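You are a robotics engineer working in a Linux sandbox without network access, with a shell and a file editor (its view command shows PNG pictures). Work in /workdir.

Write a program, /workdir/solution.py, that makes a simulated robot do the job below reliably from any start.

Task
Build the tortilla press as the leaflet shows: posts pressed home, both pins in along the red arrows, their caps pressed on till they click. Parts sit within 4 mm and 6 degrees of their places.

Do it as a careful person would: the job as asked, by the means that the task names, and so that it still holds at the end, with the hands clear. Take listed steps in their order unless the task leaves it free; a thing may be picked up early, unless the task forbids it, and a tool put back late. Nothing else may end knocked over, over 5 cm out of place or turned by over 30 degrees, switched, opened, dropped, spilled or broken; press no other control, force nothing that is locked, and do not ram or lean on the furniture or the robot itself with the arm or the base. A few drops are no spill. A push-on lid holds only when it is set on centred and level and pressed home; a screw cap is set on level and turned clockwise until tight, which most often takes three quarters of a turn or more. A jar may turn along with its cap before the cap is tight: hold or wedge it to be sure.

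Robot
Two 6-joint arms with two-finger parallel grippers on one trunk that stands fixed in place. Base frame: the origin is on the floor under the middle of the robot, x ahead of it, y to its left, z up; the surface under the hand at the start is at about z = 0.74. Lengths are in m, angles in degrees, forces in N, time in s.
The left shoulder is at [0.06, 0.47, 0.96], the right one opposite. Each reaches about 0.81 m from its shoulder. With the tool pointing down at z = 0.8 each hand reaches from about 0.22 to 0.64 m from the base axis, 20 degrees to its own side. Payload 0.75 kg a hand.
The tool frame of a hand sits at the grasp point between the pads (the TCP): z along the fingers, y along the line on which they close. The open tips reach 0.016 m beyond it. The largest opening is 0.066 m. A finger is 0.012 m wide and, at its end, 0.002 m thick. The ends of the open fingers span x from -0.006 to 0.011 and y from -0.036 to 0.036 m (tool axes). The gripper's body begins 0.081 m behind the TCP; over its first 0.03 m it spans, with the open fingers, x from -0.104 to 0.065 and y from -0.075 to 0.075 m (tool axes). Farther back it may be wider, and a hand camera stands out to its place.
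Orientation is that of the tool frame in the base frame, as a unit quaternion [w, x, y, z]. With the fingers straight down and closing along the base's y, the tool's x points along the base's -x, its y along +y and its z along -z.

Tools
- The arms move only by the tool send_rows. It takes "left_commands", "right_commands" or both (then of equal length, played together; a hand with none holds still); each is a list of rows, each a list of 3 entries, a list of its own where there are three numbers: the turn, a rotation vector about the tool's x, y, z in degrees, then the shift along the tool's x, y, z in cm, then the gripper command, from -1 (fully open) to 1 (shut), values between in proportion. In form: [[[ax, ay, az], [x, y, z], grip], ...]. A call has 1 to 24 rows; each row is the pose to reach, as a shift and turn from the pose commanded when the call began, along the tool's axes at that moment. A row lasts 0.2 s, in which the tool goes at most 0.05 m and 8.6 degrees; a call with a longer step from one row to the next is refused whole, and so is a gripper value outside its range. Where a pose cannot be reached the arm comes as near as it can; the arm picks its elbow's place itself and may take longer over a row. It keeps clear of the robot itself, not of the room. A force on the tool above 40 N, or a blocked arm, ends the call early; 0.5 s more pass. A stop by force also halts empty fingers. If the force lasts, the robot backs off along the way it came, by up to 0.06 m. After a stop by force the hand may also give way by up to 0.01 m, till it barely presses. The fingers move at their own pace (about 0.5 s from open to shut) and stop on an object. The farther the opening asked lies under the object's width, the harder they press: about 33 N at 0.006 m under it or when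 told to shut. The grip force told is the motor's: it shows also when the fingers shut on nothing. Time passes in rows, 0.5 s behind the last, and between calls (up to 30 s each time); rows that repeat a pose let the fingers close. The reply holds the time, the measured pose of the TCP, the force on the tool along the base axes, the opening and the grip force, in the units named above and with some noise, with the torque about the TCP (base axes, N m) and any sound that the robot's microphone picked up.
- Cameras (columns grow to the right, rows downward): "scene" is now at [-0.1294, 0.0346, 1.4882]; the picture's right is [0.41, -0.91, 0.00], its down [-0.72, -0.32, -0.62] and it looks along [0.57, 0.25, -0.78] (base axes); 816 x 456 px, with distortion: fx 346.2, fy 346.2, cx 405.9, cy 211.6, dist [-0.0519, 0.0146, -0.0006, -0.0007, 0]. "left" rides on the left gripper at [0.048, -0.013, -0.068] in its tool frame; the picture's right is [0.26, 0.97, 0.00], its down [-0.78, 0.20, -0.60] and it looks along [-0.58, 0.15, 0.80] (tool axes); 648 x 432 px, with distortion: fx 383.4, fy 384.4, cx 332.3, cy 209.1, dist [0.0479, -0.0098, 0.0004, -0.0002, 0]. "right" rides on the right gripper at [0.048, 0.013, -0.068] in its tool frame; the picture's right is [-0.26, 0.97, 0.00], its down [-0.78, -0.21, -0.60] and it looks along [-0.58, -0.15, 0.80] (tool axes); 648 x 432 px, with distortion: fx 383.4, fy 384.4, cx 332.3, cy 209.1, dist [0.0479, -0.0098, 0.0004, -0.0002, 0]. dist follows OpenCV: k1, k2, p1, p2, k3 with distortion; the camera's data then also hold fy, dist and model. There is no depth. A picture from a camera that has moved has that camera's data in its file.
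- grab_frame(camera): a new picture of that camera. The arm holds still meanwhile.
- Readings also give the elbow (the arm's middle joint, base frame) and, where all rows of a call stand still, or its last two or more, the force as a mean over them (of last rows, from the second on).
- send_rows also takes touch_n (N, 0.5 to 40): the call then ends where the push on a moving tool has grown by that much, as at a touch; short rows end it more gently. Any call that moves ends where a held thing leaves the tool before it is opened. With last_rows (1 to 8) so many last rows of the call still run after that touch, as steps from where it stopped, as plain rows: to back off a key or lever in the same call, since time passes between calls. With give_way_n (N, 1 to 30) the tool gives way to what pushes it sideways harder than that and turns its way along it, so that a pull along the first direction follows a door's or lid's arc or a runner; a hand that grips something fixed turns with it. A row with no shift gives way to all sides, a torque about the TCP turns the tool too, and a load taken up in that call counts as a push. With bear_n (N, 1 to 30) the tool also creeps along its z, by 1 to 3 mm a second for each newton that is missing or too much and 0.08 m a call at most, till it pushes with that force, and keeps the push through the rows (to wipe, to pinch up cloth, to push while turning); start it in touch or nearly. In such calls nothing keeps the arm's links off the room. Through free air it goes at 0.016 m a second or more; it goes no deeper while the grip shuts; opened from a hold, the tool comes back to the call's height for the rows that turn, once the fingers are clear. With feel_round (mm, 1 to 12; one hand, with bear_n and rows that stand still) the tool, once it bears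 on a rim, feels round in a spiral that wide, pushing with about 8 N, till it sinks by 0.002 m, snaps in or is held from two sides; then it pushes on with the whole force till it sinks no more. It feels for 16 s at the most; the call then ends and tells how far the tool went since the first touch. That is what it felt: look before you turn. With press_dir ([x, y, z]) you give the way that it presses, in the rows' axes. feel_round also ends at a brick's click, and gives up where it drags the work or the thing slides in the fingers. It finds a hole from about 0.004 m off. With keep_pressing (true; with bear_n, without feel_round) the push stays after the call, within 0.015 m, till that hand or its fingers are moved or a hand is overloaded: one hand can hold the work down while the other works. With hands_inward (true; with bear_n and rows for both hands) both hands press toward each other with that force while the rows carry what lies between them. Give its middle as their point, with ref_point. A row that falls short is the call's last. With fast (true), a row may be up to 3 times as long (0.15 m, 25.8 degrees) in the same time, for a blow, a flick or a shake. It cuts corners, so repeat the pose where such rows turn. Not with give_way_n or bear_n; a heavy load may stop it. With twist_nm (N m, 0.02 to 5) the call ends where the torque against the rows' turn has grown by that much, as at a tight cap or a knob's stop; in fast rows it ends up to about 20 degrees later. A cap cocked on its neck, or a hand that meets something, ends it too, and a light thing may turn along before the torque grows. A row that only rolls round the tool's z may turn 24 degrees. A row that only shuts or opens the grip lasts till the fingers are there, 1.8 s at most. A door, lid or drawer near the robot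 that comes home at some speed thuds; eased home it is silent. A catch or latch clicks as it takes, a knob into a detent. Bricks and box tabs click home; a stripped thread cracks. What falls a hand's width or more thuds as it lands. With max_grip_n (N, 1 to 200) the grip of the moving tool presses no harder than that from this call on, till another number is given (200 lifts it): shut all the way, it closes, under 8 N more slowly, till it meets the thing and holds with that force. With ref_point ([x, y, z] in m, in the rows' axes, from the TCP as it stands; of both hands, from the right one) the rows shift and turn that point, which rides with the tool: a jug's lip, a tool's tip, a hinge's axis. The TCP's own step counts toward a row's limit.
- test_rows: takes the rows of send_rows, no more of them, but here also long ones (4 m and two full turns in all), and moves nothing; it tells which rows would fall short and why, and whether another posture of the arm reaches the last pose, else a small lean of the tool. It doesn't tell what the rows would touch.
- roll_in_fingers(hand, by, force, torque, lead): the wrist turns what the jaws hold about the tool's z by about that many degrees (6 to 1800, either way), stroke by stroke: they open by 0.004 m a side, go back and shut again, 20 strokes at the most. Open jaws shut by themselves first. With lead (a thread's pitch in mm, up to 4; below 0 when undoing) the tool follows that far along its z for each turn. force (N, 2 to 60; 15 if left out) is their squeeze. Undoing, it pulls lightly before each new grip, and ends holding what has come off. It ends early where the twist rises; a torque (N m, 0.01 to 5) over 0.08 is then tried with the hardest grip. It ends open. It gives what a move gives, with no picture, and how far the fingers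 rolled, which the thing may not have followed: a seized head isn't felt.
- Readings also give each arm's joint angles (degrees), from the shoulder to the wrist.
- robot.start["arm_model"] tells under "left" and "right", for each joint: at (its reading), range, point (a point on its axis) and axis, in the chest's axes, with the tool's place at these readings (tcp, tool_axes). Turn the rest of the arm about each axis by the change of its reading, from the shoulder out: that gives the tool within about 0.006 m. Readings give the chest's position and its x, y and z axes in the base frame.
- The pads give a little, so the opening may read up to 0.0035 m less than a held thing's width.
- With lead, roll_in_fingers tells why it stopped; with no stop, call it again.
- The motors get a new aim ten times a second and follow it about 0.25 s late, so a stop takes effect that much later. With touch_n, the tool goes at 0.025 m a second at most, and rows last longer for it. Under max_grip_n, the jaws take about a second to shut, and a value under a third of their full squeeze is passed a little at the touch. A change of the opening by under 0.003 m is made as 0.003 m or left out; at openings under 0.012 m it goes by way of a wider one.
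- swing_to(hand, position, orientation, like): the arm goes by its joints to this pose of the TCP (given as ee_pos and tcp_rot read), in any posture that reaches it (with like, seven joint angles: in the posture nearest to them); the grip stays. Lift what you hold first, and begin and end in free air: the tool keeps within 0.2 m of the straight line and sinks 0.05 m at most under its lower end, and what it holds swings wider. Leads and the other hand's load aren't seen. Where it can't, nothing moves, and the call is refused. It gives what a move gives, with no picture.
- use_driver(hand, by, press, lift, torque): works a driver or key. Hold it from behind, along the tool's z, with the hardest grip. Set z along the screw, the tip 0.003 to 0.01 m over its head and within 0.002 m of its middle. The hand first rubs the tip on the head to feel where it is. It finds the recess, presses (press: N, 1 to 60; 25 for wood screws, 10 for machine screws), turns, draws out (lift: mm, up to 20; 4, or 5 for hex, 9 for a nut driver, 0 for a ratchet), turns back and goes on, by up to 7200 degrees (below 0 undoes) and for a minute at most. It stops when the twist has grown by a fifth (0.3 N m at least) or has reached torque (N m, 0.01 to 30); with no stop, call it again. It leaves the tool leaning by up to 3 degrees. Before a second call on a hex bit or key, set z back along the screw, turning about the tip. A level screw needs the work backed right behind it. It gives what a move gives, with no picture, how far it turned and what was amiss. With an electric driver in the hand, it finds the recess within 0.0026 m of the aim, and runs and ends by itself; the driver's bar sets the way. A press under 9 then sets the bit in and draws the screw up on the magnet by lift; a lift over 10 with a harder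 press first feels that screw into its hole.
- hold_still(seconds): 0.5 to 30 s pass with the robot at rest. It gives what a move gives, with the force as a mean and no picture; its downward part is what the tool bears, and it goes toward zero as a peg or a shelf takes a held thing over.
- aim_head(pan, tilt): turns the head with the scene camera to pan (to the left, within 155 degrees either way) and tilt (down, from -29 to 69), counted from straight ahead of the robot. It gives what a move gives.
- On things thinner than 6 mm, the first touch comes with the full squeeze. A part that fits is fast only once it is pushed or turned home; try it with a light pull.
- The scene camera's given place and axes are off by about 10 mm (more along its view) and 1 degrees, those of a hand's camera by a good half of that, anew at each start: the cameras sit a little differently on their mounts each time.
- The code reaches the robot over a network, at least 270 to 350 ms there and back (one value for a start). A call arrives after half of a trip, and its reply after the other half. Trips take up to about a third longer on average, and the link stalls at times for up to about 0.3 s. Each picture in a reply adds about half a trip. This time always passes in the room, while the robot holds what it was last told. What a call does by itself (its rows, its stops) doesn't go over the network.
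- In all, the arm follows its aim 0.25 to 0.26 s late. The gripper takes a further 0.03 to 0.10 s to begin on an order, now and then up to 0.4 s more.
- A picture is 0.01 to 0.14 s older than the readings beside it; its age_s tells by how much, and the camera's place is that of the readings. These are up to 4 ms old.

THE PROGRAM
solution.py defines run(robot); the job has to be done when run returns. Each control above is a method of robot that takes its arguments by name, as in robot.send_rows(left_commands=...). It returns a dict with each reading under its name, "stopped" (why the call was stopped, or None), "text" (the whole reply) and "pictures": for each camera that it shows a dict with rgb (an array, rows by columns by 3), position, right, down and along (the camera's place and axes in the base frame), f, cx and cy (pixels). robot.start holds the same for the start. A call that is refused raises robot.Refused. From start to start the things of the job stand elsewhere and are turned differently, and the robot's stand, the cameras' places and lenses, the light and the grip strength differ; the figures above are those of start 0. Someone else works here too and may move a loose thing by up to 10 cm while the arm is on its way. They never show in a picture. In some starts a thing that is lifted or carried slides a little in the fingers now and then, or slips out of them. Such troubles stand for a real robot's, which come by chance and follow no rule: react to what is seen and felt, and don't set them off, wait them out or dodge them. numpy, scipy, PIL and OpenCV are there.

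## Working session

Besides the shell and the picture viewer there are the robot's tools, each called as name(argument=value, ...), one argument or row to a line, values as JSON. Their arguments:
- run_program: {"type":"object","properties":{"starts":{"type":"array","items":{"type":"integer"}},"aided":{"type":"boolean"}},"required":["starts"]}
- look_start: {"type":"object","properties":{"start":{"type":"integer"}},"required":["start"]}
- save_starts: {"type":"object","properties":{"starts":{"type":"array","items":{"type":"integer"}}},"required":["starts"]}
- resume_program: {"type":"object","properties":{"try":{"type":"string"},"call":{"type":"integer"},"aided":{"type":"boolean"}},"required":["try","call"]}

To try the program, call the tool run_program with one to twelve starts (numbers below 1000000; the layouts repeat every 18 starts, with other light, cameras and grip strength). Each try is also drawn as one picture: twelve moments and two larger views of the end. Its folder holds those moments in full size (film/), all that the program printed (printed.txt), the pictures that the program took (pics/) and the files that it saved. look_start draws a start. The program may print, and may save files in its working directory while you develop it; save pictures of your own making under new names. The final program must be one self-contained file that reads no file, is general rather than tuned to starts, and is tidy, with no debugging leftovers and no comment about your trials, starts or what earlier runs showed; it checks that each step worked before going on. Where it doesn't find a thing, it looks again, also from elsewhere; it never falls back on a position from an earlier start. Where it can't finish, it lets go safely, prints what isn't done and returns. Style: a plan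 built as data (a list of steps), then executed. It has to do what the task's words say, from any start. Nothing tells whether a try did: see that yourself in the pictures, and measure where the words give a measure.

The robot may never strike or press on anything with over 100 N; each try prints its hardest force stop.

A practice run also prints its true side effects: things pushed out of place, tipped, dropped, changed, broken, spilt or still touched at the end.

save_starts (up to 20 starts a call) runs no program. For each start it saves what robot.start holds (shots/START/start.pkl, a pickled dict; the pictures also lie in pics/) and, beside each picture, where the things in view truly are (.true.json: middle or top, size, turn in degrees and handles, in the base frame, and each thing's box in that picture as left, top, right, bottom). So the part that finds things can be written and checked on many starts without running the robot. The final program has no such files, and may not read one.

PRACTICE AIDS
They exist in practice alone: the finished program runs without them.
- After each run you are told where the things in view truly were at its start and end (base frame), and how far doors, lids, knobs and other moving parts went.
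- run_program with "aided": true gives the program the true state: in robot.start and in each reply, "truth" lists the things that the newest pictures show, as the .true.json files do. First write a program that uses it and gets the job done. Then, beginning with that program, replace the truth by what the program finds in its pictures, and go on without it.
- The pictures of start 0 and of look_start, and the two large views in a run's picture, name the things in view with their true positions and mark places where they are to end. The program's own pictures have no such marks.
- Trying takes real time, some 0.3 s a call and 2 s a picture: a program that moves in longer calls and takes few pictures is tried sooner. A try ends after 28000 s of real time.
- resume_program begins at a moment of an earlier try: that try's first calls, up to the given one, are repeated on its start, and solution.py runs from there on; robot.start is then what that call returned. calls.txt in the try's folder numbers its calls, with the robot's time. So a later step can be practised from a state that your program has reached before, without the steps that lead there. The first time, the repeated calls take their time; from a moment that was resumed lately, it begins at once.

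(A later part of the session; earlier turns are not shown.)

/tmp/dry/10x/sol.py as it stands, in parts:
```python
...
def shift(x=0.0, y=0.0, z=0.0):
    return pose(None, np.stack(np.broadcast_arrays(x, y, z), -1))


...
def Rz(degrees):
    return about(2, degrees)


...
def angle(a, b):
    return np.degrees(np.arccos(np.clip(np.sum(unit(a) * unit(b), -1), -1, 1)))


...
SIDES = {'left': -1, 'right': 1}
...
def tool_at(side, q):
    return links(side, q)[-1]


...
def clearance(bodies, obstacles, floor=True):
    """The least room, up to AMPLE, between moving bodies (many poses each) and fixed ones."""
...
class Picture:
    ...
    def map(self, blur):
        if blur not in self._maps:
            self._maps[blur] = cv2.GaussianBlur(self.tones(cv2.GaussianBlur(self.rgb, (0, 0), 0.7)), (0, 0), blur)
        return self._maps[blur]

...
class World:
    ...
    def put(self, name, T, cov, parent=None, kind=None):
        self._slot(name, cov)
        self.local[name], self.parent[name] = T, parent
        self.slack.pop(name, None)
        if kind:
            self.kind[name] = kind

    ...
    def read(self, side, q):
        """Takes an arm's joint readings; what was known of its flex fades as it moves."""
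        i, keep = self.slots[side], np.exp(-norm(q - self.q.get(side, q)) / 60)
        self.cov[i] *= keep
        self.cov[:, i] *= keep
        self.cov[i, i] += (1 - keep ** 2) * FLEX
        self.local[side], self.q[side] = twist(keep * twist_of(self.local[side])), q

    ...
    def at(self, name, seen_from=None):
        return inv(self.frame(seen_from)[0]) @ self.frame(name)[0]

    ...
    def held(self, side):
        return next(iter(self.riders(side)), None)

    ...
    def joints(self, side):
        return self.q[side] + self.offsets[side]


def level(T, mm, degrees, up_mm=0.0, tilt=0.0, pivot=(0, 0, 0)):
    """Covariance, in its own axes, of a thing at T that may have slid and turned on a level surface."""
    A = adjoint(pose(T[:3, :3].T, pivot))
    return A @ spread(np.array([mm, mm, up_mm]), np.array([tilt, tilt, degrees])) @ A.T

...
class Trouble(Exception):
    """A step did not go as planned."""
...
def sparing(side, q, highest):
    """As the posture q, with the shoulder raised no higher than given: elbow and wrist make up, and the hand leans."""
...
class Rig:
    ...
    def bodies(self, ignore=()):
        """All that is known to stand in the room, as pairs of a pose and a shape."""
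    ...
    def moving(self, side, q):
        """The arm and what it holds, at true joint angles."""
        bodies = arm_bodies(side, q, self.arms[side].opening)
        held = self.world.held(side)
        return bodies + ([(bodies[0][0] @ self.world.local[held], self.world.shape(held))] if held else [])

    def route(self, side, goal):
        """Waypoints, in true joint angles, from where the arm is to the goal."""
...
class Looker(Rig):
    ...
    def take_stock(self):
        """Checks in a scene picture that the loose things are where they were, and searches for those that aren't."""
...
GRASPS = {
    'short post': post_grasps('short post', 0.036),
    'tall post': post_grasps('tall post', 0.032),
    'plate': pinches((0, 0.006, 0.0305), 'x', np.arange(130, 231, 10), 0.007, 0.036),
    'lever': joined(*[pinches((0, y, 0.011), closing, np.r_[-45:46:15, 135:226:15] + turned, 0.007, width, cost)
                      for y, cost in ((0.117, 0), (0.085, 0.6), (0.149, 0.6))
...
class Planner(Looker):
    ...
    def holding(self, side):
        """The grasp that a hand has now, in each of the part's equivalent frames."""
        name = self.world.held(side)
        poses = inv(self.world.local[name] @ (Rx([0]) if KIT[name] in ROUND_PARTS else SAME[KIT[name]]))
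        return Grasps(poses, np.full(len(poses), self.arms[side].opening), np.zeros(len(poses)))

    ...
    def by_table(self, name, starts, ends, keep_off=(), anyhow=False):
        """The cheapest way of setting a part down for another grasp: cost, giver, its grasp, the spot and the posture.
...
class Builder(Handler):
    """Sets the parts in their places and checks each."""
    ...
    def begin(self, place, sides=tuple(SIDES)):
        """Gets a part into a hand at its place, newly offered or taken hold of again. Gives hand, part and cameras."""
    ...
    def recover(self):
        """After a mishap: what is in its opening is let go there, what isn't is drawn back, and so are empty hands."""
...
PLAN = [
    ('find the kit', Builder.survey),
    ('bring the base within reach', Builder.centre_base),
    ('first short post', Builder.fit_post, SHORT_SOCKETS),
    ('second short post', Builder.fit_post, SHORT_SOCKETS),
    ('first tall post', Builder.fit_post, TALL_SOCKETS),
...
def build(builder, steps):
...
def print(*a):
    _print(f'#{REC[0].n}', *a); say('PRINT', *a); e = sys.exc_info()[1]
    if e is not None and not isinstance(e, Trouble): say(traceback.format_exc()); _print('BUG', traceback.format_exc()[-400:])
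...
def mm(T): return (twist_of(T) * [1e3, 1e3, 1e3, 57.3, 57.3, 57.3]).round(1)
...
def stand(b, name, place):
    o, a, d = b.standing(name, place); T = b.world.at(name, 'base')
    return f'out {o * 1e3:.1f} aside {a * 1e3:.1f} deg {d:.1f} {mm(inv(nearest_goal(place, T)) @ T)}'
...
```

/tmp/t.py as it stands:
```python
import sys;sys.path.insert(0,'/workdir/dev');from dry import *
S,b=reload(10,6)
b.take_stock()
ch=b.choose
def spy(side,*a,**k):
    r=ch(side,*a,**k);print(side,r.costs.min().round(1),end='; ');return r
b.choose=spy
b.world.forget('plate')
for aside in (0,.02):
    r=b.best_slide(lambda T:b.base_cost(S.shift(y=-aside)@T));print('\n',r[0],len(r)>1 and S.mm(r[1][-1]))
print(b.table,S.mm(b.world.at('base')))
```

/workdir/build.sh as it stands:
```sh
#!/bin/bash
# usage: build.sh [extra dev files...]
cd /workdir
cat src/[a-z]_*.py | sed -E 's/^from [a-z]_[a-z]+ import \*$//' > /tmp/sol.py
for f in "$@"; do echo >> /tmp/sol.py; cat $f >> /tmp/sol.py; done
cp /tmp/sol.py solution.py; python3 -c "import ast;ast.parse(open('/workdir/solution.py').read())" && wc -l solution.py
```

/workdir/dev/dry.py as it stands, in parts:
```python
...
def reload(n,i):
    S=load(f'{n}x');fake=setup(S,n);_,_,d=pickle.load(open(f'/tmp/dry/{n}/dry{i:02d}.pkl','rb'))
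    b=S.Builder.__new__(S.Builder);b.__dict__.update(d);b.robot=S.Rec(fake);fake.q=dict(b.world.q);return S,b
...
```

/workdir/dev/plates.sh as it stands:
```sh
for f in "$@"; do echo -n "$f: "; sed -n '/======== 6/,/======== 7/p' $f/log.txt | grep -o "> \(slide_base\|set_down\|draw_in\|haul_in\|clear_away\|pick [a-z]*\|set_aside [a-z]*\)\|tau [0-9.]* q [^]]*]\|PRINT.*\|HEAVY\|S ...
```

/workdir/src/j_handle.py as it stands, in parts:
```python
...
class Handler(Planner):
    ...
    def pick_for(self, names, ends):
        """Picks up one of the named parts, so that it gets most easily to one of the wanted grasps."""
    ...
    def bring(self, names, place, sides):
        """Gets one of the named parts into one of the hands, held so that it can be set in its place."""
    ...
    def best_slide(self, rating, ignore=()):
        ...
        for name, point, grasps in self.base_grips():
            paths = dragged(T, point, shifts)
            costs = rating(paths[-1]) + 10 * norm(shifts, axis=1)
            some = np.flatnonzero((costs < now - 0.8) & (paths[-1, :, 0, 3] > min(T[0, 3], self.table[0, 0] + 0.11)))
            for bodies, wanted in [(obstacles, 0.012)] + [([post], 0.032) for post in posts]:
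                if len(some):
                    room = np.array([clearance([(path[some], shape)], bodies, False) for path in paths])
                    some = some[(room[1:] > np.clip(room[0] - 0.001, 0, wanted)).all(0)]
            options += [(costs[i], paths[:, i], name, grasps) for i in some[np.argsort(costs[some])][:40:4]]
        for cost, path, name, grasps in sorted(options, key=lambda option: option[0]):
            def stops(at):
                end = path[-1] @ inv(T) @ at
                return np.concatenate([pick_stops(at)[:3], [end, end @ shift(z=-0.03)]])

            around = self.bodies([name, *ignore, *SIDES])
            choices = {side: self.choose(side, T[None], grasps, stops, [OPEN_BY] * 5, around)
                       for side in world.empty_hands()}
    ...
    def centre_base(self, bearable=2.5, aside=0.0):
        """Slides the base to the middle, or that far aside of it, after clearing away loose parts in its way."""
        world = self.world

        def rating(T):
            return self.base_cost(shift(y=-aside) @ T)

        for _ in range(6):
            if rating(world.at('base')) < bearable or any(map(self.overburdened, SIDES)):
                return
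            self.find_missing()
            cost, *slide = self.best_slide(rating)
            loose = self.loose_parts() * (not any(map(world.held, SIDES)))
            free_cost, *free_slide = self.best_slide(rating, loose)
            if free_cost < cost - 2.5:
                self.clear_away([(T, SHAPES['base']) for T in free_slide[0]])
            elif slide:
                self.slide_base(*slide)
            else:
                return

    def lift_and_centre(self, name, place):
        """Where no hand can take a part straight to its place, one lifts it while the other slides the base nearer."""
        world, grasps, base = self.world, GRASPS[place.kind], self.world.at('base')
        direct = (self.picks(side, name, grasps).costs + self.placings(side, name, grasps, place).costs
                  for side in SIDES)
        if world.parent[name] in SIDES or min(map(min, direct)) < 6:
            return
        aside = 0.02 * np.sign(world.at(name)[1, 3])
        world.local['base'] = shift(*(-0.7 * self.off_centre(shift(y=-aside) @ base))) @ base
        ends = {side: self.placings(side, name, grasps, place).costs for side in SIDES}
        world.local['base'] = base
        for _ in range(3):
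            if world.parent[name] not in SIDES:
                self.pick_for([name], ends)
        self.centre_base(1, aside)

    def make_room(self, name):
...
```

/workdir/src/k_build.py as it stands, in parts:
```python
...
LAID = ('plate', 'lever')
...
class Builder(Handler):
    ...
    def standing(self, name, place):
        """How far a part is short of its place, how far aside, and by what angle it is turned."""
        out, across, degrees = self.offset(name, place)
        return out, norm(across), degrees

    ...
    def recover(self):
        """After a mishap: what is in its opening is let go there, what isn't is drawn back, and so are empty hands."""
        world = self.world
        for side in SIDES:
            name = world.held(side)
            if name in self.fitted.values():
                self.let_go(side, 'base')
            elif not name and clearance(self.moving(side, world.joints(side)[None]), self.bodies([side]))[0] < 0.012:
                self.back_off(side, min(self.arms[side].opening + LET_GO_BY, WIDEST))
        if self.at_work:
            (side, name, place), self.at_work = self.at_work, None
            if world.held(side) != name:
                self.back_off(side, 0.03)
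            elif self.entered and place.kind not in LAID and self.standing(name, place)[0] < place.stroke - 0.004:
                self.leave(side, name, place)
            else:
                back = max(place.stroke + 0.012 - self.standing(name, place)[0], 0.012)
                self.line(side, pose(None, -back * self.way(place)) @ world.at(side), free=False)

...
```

```bash
cd /workdir; python3 - <<'EOF'
import sys;sys.path.insert(0,'/workdir/dev');from ed import *
sub('j_handle.py','for i in some[np.argsort(costs[some])][:40:4]]','for i in some[np.argsort(costs[some])][:60:2]]')
EOF
time python3 /tmp/t.py; timeout 500 python3 dev/dry.py 10 16;  cd /tmp/dry; /workdir/dev/plates.sh 10 16
```

```text
left inf; right inf; left inf; right 2.3; 
 0.5212443255794998 [441.4  -9.9 740.    0.    0.  -88.9]
left inf; right inf; left inf; right inf; left inf; right inf; left inf; right inf; left inf; right inf; left inf; right inf; left inf; right inf; left inf; right inf; left inf; right inf; left inf; right inf; left inf; right 1.5; 
 2.6725373599859923 [436.6 -22.8 740.   -0.   -0.  -98.3]
[[ 0.322 -0.682]
 [ 1.056  0.593]] [ 436.   -29.   740.    -0.    -0.  -102.6]
10 t=981 calls=566 pics=182 cpu=47 base [446. -11. -89.] slide_r=3 down=4 air=2 drag=1 lac=1 | #566 The press is built.
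16 t=923 calls=538 pics=175 cpu=60 base [390.  81.  78.] slide=3 down=1 air=4 drag=1 | #538 The press is built.
10: > draw_in > pick left tau 9.63 q [41.7 84.3] > slide_base tau 11.72 q [57.7 41.6] tau 11.73 q [58.7 42.6] tau 11.74 q [59.  42.9] 
16: > slide_base > pick left tau 7.81 q [ 27.9 108.7] tau 9.72 q [37.7 77.7] tau 9.76 q [39.1 78.4] tau 9.77 q [39.5 78.5] 
real	0m0.837s
user	0m1.108s
sys	0m0.028s
```

```bash
cd /workdir; python3 - <<'EOF'
import sys;sys.path.insert(0,'/workdir/dev');from ed import *
sub('j_handle.py','''            if world.parent[name] not in SIDES:
                self.pick_for([name], ends)
        self.centre_base(1, aside)
''','''            if world.parent[name] not in SIDES:
                self.pick_for([name], ends)
                self.centre_base(1, aside)
''')
EOF
timeout 500 python3 dev/dry.py 10 8;  cd /tmp/dry; /workdir/dev/plates.sh 10 8
cat > /tmp/t2.py <<'EOF'
# mishap paths with an overburdened arm: retry, set down, give up; hemmed-in plate
import sys;sys.path.insert(0,'/workdir/dev');from dry import *
n,mode=int(sys.argv[1]),sys.argv[2]
S,b=reload(n,6);S.REC[0].b=b;out=[];S._print=lambda *a,**k:print(*a,**k) if k else out.append(' '.join(map(str,a)))
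ent=S.Builder.enter;cnt=[0]
def enter(self,*a):
    r=ent(self,*a);cnt[0]+=1
    if cnt[0]<={'once':1,'thrice':3,'ever':99,'hem':0}[mode]: raise S.Trouble('test')
    return r
S.Builder.enter=enter
if mode=='hem':
    w=b.world;p=w.at('plate')[:3,3];T=S.shift(p[0]-.115,p[1]+.2,.74)@S.Rz(180);w.put('lever',T,S.level(T,1,1),None,'lever')
S.build(b,S.PLAN[6:7]);print(n,mode,out,[b.world.held(s) for s in S.SIDES]);os.system(f'cp log.txt /tmp/log_{n}_{mode}.txt; grep -o "> \\(slide_base\\|set_down\\|draw_in\\|haul_in\\|clear_away\\|pick [a-z]*\\|set_aside [a-z]*\\)\\|HEAVY\\|LIMIT" log.txt | uniq | tr "\\n" " "; echo')
EOF
cd /workdir; (for m in once thrice ever; do python3 /tmp/t2.py 11 $m; done) > /tmp/o1.txt 2>&1 & (for m in once thrice ever; do python3 /tmp/t2.py 10 $m; done; python3 /tmp/t2.py 8 hem) > /tmp/o2.txt 2>&1; wait; cat /tmp/o1.txt /tmp/o2.txt
```

```text
10 t=958 calls=554 pics=178 cpu=45 base [444. -17. -93.] slide_r=2 down=4 air=2 drag=1 lac=2 | #554 The press is built.
8 t=938 calls=536 pics=169 cpu=48 base [410.   5. -92.] slide_r=3 down=1 air=2 drag=2 haul=1 lac=1 | #536 The press is built.
10: > draw_in > slide_base > pick left tau 9.63 q [41.7 84.3] tau 11.75 q [57.7 41.6] tau 11.76 q [58.7 42.6] tau 11.77 q [59.  42.8] 
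8: > pick left tau 11.33 q [54.1 59.4] > haul_in > slide_base tau 10.96 q [47.5 61.5] tau 10.99 q [48.7 62.1] tau 11.00 q [49.1 62.3] 
> pick left > set_aside plate > set_down > set_aside plate > set_down > set_aside plate > set_down 
11 once ['#26 plate: test', '#29 plate: there is no clear way for the arm', '#30 plate: there is no clear way for the arm', '#30 plate: there is no clear way for the arm', '#31 plate: there is no clear way for the arm', '#32 plate: there is no clear way for the arm', '#33 plate: there is no clear way for the arm', '#33 clear the left hand: there is no clear way for the arm', '#33 clear the left hand: there is no clear way for the arm', '#39 Not done: plate'] [None, None]
> pick left > set_aside plate > set_down > set_aside plate > set_down > set_aside plate > set_down 
11 thrice ['#26 plate: test', '#29 plate: there is no clear way for the arm', '#30 plate: there is no clear way for the arm', '#30 plate: there is no clear way for the arm', '#31 plate: there is no clear way for the arm', '#32 plate: there is no clear way for the arm', '#33 plate: there is no clear way for the arm', '#33 clear the left hand: there is no clear way for the arm', '#33 clear the left hand: there is no clear way for the arm', '#39 Not done: plate'] [None, None]
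> pick left > set_aside plate > set_down > set_aside plate > set_down > set_aside plate > set_down 
11 ever ['#26 plate: test', '#29 plate: there is no clear way for the arm', '#30 plate: there is no clear way for the arm', '#30 plate: there is no clear way for the arm', '#31 plate: there is no clear way for the arm', '#32 plate: there is no clear way for the arm', '#33 plate: there is no clear way for the arm', '#33 clear the left hand: there is no clear way for the arm', '#33 clear the left hand: there is no clear way for the arm', '#39 Not done: plate'] [None, None]
> draw_in > slide_base > pick left > set_aside plate > set_down > set_aside plate > set_down > set_aside plate > set_down 
10 once ['#53 plate: test', '#56 plate: there is no clear way for the arm', '#57 plate: there is no clear way for the arm', '#57 plate: there is no clear way for the arm', '#58 plate: there is no clear way for the arm', '#59 plate: there is no clear way for the arm', '#60 plate: there is no clear way for the arm', '#60 clear the left hand: there is no clear way for the arm', '#60 clear the left hand: there is no clear way for the arm', '#66 Not done: plate'] [None, None]
> draw_in > slide_base > pick left > set_aside plate > set_down > set_aside plate > set_down > set_aside plate > set_down 
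10 thrice ['#53 plate: test', '#56 plate: there is no clear way for the arm', '#57 plate: there is no clear way for the arm', '#57 plate: there is no clear way for the arm', '#58 plate: there is no clear way for the arm', '#59 plate: there is no clear way for the arm', '#60 plate: there is no clear way for the arm', '#60 clear the left hand: there is no clear way for the arm', '#60 clear the left hand: there is no clear way for the arm', '#66 Not done: plate'] [None, None]
> draw_in > slide_base > pick left > set_aside plate > set_down > set_aside plate > set_down > set_aside plate > set_down 
10 ever ['#53 plate: test', '#56 plate: there is no clear way for the arm', '#57 plate: there is no clear way for the arm', '#57 plate: there is no clear way for the arm', '#58 plate: there is no clear way for the arm', '#59 plate: there is no clear way for the arm', '#60 plate: there is no clear way for the arm', '#60 clear the left hand: there is no clear way for the arm', '#60 clear the left hand: there is no clear way for the arm', '#66 Not done: plate'] [None, None]
> pick left > haul_in > slide_base > set_down > pick left > set_down > pick left > set_down > pick left > set_down > pick left > haul_in > set_down > pick left > haul_in > set_down > pick left > haul_in > set_down > pick left > set_down > pick left > set_down > pick left > set_down > pick left > set_down > pick left > set_down > pick left > set_down > pick left > haul_in > set_down > pick left > haul_in > set_down > pick left > haul_in > set_down > pick left > haul_in > set_down > pick left > haul_in > set_down > pick left > haul_in > set_down > pick left > set_down > pick left > haul_in > set_down > pick left > set_down > pick left > set_down > pick left > haul_in > set_down > pick left > set_down > pick left > set_down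 > pick left > set_down > pick left > set_down > pick left > set_down > pick left > set_down > pick left > haul_in > set_down > pick left > set_down > pick left > set_down > pick left > haul_in > set_down > pick left > set_down 
8 hem ['#117 plate: there is no way to get a good hold of the plate', '#221 plate: there is no way to get a good hold of the plate', '#323 plate: there is no way to get a good hold of the plate', '#426 plate: there is no way to get a good hold of the plate', '#527 plate: there is no way to get a good hold of the plate', '#628 plate: there is no way to get a good hold of the plate', '#733 plate: there is no way to get a good hold of the plate', '#736 Not done: plate'] [None, None]
```

```bash
cd /workdir; grep -v ": True\|confirm\|settle" /tmp/log_11_once.txt | sed -n '18,60p' | cut -c1-210; echo; grep -v ": True\|confirm\|settle\|route\|back_off\|push" /tmp/log_8_hem.txt | sed -n '1,90p' | cut -c1-170
```

```text
#3        < picks right plate inf n 0 
#3        > pick left plate G[  -0.    7.   40. -116.  116.   20.] [550. 230. 740.   0.   0. -90.] [ 30.  34.  85. -14.  45.  38.]
#3         > close_on left plate G[  -0.    7.   40. -116.  116.   20.] [ 30.  34.  85. -14.  45.  38.]
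#4          < route left 1 [ 30.  34.  85. -14.  45.  38.] 
#10        < hold left p [557.4 230.  780.4] F [0, 0, 0] op 0.035 tau 10.16 q [42.4 82.8] off [-0.  0. -0. -0.  0. -0.] 
#12      < placings left plate 3.1 n 1 
#12     < route left 3 [ 58.  48.  51. -19.  74.  71.] 
#16     < inspect out 71.0 aside 0.0 deg 0.0 [-0. -0. 71.  0. -0. -0.] 
#17     < route right 1 [17. 44. 85. 97. 61. 93.] 
#18     < take_view True 
#18   > enter left plate plate[ 0.  0. 34.] (right left)
#18    > line_up left plate plate[ 0.  0. 34.] 0.0315 (right left) [0. 0. 0.]
#20     < inspect out 36.0 aside 0.0 deg 0.0 [-0. -0. 36.  0.  0. -0.] 
#23     < inspect out 31.5 aside 0.0 deg 0.0 [-0.  -0.  31.5  0.   0.  -0. ] 
#24    < advance (0.019 0.5) met 0.0 out 19.0 aside 0.0 deg 0.0 [-0. -0. 19.  0.  0. -0.] left p [427.1   8.4 833.4] F [0, 0, 0] op 0.035 tau 11.17 q [50.9 54.9] 
#26    < inspect out 19.0 aside 0.0 deg 0.0 [-0. -0. 19.  0.  0. -0.] 
#26   PRINT plate: test
#26   > recover
#27   > begin plate[ 0.  0. 34.]
#27    > take_stock
#27     < route right 1 [  0. -40. 122.   0.  98.   0.] 
#29    > centre_base 2.25
#29    > lift_and_centre plate plate[ 0.  0. 34.]
#29    > offer (plate) plate[ 0.  0. 34.] (left right)
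#29     > bring (plate) plate[ 0.  0. 34.] (left right)
#29      < placings left plate 3.1 n 4 
#29      < placings right plate 3.4 n 3 
#29      < placings left plate 3.1 n 1 
#29   PRINT plate: there is no clear way for the arm
#29   > recover
#29   > begin plate[ 0.  0. 34.]
#29    > take_stock
#30    > centre_base 1.286
#30    > lift_and_centre plate plate[ 0.  0. 34.]
#30    > offer (plate) plate[ 0.  0. 34.] (left right)
#30     > bring (plate) plate[ 0.  0. 34.] (left right)
#30      < placings left plate 3.1 n 4 
#30      < placings right plate 3.4 n 3 
#30      < placings left plate 3.1 n 1 
#30   PRINT plate: there is no clear way for the arm
#30   > recover
#30   > lay_down_and_forget
#30    > set_aside plate ()

#0    ======== 6 plate  t=0.0 cpu=0
#0    > begin plate[ 0.  0. 34.]
#0     > take_stock
#6     > centre_base 9
#6     > lift_and_centre plate plate[ 0.  0. 34.]
#6      < picks left plate 1.7 n 8 
#6      < placings left plate inf n 0 
#6      < picks right plate inf n 0 
#6      < placings right plate 0.4 n 7 
#6      < placings left plate 3.9 n 3 
#6      < placings right plate 3.1 n 4 
#6      > pick_for (plate) {left right}
#6       < picks left plate 1.7 n 8 
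#6       < picks right plate inf n 0 
#6       < picks left plate 0.2 n 13 
#6       < picks right plate inf n 0 
#6       < picks left plate 1.1 n 8 
#6       < picks right plate inf n 0 
#6       < picks left plate 0.2 n 14 
#6       < picks right plate inf n 0 
#6       < by_table 6.112 
#6       < transfers 9.112 
#6       > pick left plate G[  -0.    7.   40. -116.  116.   20.] [556. 130. 740.   0.   0. -88.] [ 39.  46.  61. -15.  58.  48.]
#6        > close_on left plate G[  -0.    7.   40. -116.  116.   20.] [ 39.  46.  61. -15.  58.  48.]
#14       < hold left p [563.4 130.5 780.4] F [0, 0, 0] op 0.035 tau 11.33 q [54.1 59.4] off [ 0. -0.  0. -0.  0. -0.] 
#14       > haul_in left plate
#17     > centre_base 1 0.02
#17      < best_slide 5.214 
#17      < best_slide 5.214 
#17      > slide_base [..] right G[  33.  112.   74. -166.   -0.   69.] [ 23.  41.  76.  53.  51. -91.]
#17       > stand_aside left
#18       > close_on right base G[  33.  112.   74. -166.   -0.   69.] [ 23.  41.  76.  53.  51. -91.]
#31       > take_stock
#33      < best_slide 4.879 
#33      < best_slide 4.879 
#33    > offer (plate) plate[ 0.  0. 34.] (left right)
#33     > bring (plate) plate[ 0.  0. 34.] (left right)
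#33      < placings left plate inf n 0 
#33      < placings right plate 0.4 n 7 
#33      < placings left plate inf n 0 
#33      < by_table inf 
#33      < transfers inf 
#33      < picks left plate 0.3 n 13 
#33      < picks right plate inf n 0 
#33      < by_table 3.915 
#33      < transfers 6.915 
#33      > set_down left plate [ 580.  338.  740.   -0.   -0. -150.] [  9.  38.  81.  20.  50. -62.]
#37       > let_go left
#42      > pick_for (plate) {left right}
#42       < picks left plate 0.3 n 13 
#42       < picks right plate inf n 0 
#42       < by_table inf 
#42       < transfers inf 
#42       > pick left plate G[  -0.    9.   40. -122.  122.   11.] [ 580.  338.  740.   -0.   -0. -150.] [ 12.  39.  73.   8.  61. -52.]
#42        > close_on left plate G[  -0.    9.   40. -122.  122.   11.] [ 12.  39.  73.   8.  61. -52.]
#49        < hold left p [584.1 330.3 780. ] F [0, 0, 0] op 0.035 tau 10.38 q [46.1 73.6] off [-0.  0. -0.  0. -0. -0.] 
#51      < placings left plate inf n 0 
#51      < by_table inf 
#51      < transfers inf 
#51      < picks left plate 0.2 n 12 
#51      < picks right plate inf n 0 
#51      < by_table 3.577 
#51      < transfers 6.577 
#51      > set_down left plate [560. 382. 740.   0.   0.  30.] [ 12.  43.  70.  -8.  74. 135.]
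#56       > let_go left
#61      > pick_for (plate) {left right}
#61       < picks left plate 0.2 n 12 
#61       < picks right plate inf n 0 
#61       < by_table inf 
#61       < transfers inf 
#61       > pick left plate G[  0.   1.  39. 127. 127.  -0.] [560. 382. 740.   0.   0.  30.] [ 10.  38.  75.   0.  67. -50.]
#61        > close_on left plate G[  0.   1.  39. 127. 127.  -0.] [ 10.  38.  75.   0.  67. -50.]
#68        < hold left p [559.8 382.9 779.3] F [0, 0, 0] op 0.035 tau 9.97 q [43.8 77.5] off [ 0.  0.  0.  0.  0. -0.] 
#70      < placings left plate inf n 0 
#70      < by_table inf 
#70      < transfers inf 
#70      < picks left plate 0.2 n 13 
#70      < picks right plate inf n 0 
#70      < by_table 3.517 
#70      < transfers 6.517 
#70      > set_down left plate [ 580.  378.  740.   -0.   -0. -150.] [ 10.  43.  68.   0.  68. 130.]
#75       > let_go left
#80      > pick_for (plate) {left right}
#80       < picks left plate 0.2 n 13 
#80       < picks right plate inf n 0 
#80       < by_table inf 
#80       < transfers inf 
#80       > pick left plate G[  0.   1.  39. 127. 127.  -0.] [ 580.  378.  740.   -0.   -0. -150.] [ 10.  42.  67.  -0.  71. 130.]
#80        > close_on left plate G[  0.   1.  39. 127. 127.  -0.] [ 10.  42.  67.  -0.  71. 130.]
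#87        < hold left p [580.1 377.1 779.3] F [0, 0, 0] op 0.035 tau 10.39 q [47.7 69.8] off [-0. -0.  0. -0. -0. -0.] 
```

```bash
cd /workdir; python3 - <<'EOF'
import sys;sys.path.insert(0,'/workdir/dev');from ed import *
sub('j_handle.py','if free_cost < cost - 2.5:','if free_cost < cost - min(bearable, 2.5):')
EOF
cat > /tmp/t3.py <<'EOF'
import sys;sys.path.insert(0,'/workdir/dev');from dry import *
S,b=reload(11,6);S.REC[0].b=b
side,name,cams=b.begin(S.PLATE);b.enter(side,name,S.PLATE,cams);b.recover()
w=b.world;print(w.joints(side).round(1),S.stand(b,name,S.PLATE))
b.take_stock()
side,name,goal=b.bring(['plate'],S.PLATE,['left']);print(goal.round(1))
g=S.sparing(side,goal,min(w.joints(side)[1],goal[1]+10));print(g.round(1))
q=np.linspace(w.joints(side),g,8);print(S.clearance(b.moving(side,q),b.bodies([side]))*1e3)
T=S.tool_at(side,q)@w.local[name];print(S.angle(T[:,:3,2],S.Z),T[:,:3,3])
EOF
python3 /tmp/t3.py
```

```text
[ 57.7  50.9  50.7 -19.4  72.7  71.7] out 39.1 aside 1.1 deg 1.5 [-0.7 -0.2 40.  -0.5  1.3  0.5]
[ 57.6  47.8  50.7 -19.   74.2  70.6]
[ 57.7  50.9  44.6 -18.8  79.7  69.7]
[ 8.8425  8.7143  8.6465  9.0905  9.7765 10.2721 10.128  10.4998]
[1.374  1.5507 1.7275 1.9044 2.0816 2.2589 2.4366 2.6147] [[0.4194 0.0079 0.814 ]
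 [0.4196 0.0078 0.8184]
 [0.4196 0.0078 0.8229]
 [0.4196 0.0079 0.8273]
 [0.4196 0.0079 0.8318]
 [0.4195 0.008  0.8362]
 [0.4193 0.0082 0.8407]
 [0.4191 0.0084 0.8451]]
```

```bash
cd /workdir; python3 - <<'EOF'
import sys;sys.path.insert(0,'/workdir/dev');from ed import *
sub('k_build.py','''                back = max(place.stroke + 0.012 - self.standing(name, place)[0], 0.012)
''','''                back = max(place.stroke + (0.043 if place.kind in LAID else 0.012) - self.standing(name, place)[0], 0.012)
''')
sub('k_build.py','''                back = max(place.stroke + (0.043 if place.kind in LAID else 0.012) - self.standing(name, place)[0], 0.012)
''','''                clear = place.stroke + (0.043 if place.kind in LAID else 0.012)
                back = max(clear - self.standing(name, place)[0], 0.012)
''')
s=open('/tmp/t2.py').read()
s=s.replace("S.build(b,","S.Builder.lose_sight=lambda s,n:None\nS.build(b,")
open('/tmp/t2.py','w').write(s)
EOF
(for m in once thrice ever; do python3 /tmp/t2.py 11 $m; done; python3 /tmp/t2.py 13 ever ) > /tmp/o1.txt 2>&1 & (for m in once thrice ever; do python3 /tmp/t2.py 10 $m; done; python3 /tmp/t2.py 0 ever) > /tmp/o2.txt 2>&1; wait; cat /tmp/o1.txt /tmp/o2.txt
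```

```text
> pick left 
11 once ['#26 plate: test', '#52 The press is built.'] [None, None]
> pick left > set_aside plate > set_down 
11 thrice ['#26 plate: test', '#42 plate: test', '#58 plate: test', '#60 plate: there is no clear way for the arm', '#84 The press is built.'] [None, None]
> pick left > set_aside plate > set_down > set_aside plate > set_down > set_aside plate > set_down 
11 ever ['#26 plate: test', '#42 plate: test', '#58 plate: test', '#60 plate: there is no clear way for the arm', '#74 plate: test', '#90 plate: test', '#106 plate: test', '#108 clear the left hand: there is no clear way for the arm', '#108 clear the left hand: there is no clear way for the arm', '#114 Not done: plate'] [None, None]
> pick left > set_aside plate > set_down > pick left > haul_in > set_aside plate > set_down 
13 ever ['#29 plate: test', '#45 plate: test', '#61 plate: test', '#101 plate: test', '#117 plate: test', '#133 plate: test', '#149 plate: test', '#163 Not done: plate'] [None, None]
> draw_in > slide_base > pick left 
10 once ['#53 plate: test', '#78 The press is built.'] [None, None]
> draw_in > slide_base > pick left > set_aside plate > set_down 
10 thrice ['#53 plate: test', '#68 plate: test', '#83 plate: test', '#85 plate: there is no clear way for the arm', '#108 The press is built.'] [None, None]
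> draw_in > slide_base > pick left > set_aside plate > set_down > set_aside plate > set_down > set_aside plate > set_down 
10 ever ['#53 plate: test', '#68 plate: test', '#83 plate: test', '#85 plate: there is no clear way for the arm', '#98 plate: test', '#113 plate: test', '#128 plate: test', '#130 clear the left hand: there is no clear way for the arm', '#130 clear the left hand: there is no clear way for the arm', '#136 Not done: plate'] [None, None]
> pick left > set_aside plate > set_down > pick left > set_aside plate > set_down 
0 ever ['#27 plate: test', '#52 plate: test', '#77 plate: test', '#115 plate: test', '#140 plate: test', '#165 plate: test', '#190 plate: test', '#205 Not done: plate'] [None, None]
```

```bash
cd /workdir; cat > /tmp/t3.py <<'EOF'
import sys;sys.path.insert(0,'/workdir/dev');from dry import *
S,b=reload(11,6);S.REC[0].b=b
side,name,cams=b.begin(S.PLATE);b.enter(side,name,S.PLATE,cams);b.recover()
w=b.world;print(w.joints(side).round(1),S.stand(b,name,S.PLATE))
b.take_stock()
G=S.GRASPS['plate'];held=b.holding(side)
for k in range(3):
    _,*how=b.by_table(name,{side:(held,held.costs)},{s:G.costs for s in S.SIDES},(),anyhow=True)
    goal=how[3];print(S.mm(how[2]),goal.round(1))
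    g=S.sparing(side,goal,min(w.joints(side)[1],goal[1]+10));print(g.round(1))
    for lift in (0,1,1.3):
        q=np.linspace(w.joints(side),g,10)+lift*S.RAISE_FOREARM;print((S.clearance(b.moving(side,q),b.bodies([side]))*1e3).round())
        T=S.tool_at(side,q)@w.local[name];print(S.angle(T[:,:3,2],S.Z).round())
    q=np.linspace(w.joints(side),w.joints(side)+S.RAISE_FOREARM,10);print('up',(S.clearance(b.moving(side,q),b.bodies([side]))*1e3).round())
    try: print(b.route(side,g))
    except S.NoWay as e: print(e)
EOF
python3 /tmp/t3.py
```

```text
[ 57.7  50.9  44.6 -18.8  79.7  69.7] out 69.3 aside 2.2 deg 2.8 [-1.2 -0.5 71.1 -1.   2.4  0.9]
[491. 240. 740.   0.   0.  90.] [  25.1   47.3   62.7    8.3   88.2 -156.5]
[  25.1   50.9   56.9    8.3   94.4 -156.2]
[ 10.   4. -10.  -9.  -2. -10. -14.  -4.  21.  29.]
[ 3. 13. 21. 27. 30. 29. 26. 20. 11.  4.]
[50. 50. 41. 27. 23. 18. 17. 30. 50. 50.]
[ 2. 12. 21. 27. 30. 29. 26. 20. 11.  4.]
[50. 50. 50. 42. 44. 32. 26. 38. 50. 50.]
[ 2. 12. 21. 27. 30. 29. 26. 20. 11.  4.]
up [10. 12. 17. 25. 33. 41. 48. 50. 50. 50.]
[array([ 55.5291,  50.9987,  26.    , -18.5337,  97.11  ,  77.456 ]), array([  27.4866,   50.55  ,   32.3943,   19.1691,  113.082 , -159.4376]), array([  25.067 ,   50.8621,   56.8999,    8.3322,   94.3601, -156.203 ])]
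[528.2 250.5 740.    0.    0.  120. ] [  19.9   50.    57.7   15.2   85.7 -133. ]
[  19.9   50.9   56.1   15.2   87.3 -132.8]
[ 10.   2. -10.  -9. -11. -10.  -6.  -7.   7.  26.]
[ 3. 11. 18. 23. 25. 25. 22. 16.  9.  1.]
[50. 50. 44. 32. 23. 21. 20. 31. 39. 50.]
[ 2. 11. 18. 22. 25. 25. 22. 16.  9.  1.]
[50. 50. 50. 50. 40. 41. 36. 36. 49. 50.]
[ 2. 11. 18. 22. 25. 25. 22. 16.  9.  1.]
up [10. 12. 17. 25. 33. 41. 48. 50. 50. 50.]
[array([ 43.6341,  51.4695,  26.    , -24.6284,  65.1512,  78.577 ]), array([  28.4774,   50.8094,   27.1589,    6.2979,  107.1562, -138.3611]), array([  19.9391,   50.8621,   56.0997,   15.2066,   87.2977, -132.815 ])]
[528.2 250.5 740.    0.    0.  120. ] [  19.9   50.    57.7   15.2   85.7 -133. ]
[  19.9   50.9   56.1   15.2   87.3 -132.8]
[ 10.   2. -10.  -9. -11. -10.  -6.  -7.   7.  26.]
[ 3. 11. 18. 23. 25. 25. 22. 16.  9.  1.]
[50. 50. 44. 32. 23. 21. 20. 31. 39. 50.]
[ 2. 11. 18. 22. 25. 25. 22. 16.  9.  1.]
[50. 50. 50. 50. 40. 41. 36. 36. 49. 50.]
[ 2. 11. 18. 22. 25. 25. 22. 16.  9.  1.]
up [10. 12. 17. 25. 33. 41. 48. 50. 50. 50.]
there is no clear way for the arm
```

```bash
cd /workdir; cat /tmp/stop7.py; ./build.sh dev/devrt.py /tmp/stop7.py
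```

```text
STOP_AT = 7
3093 solution.py
```

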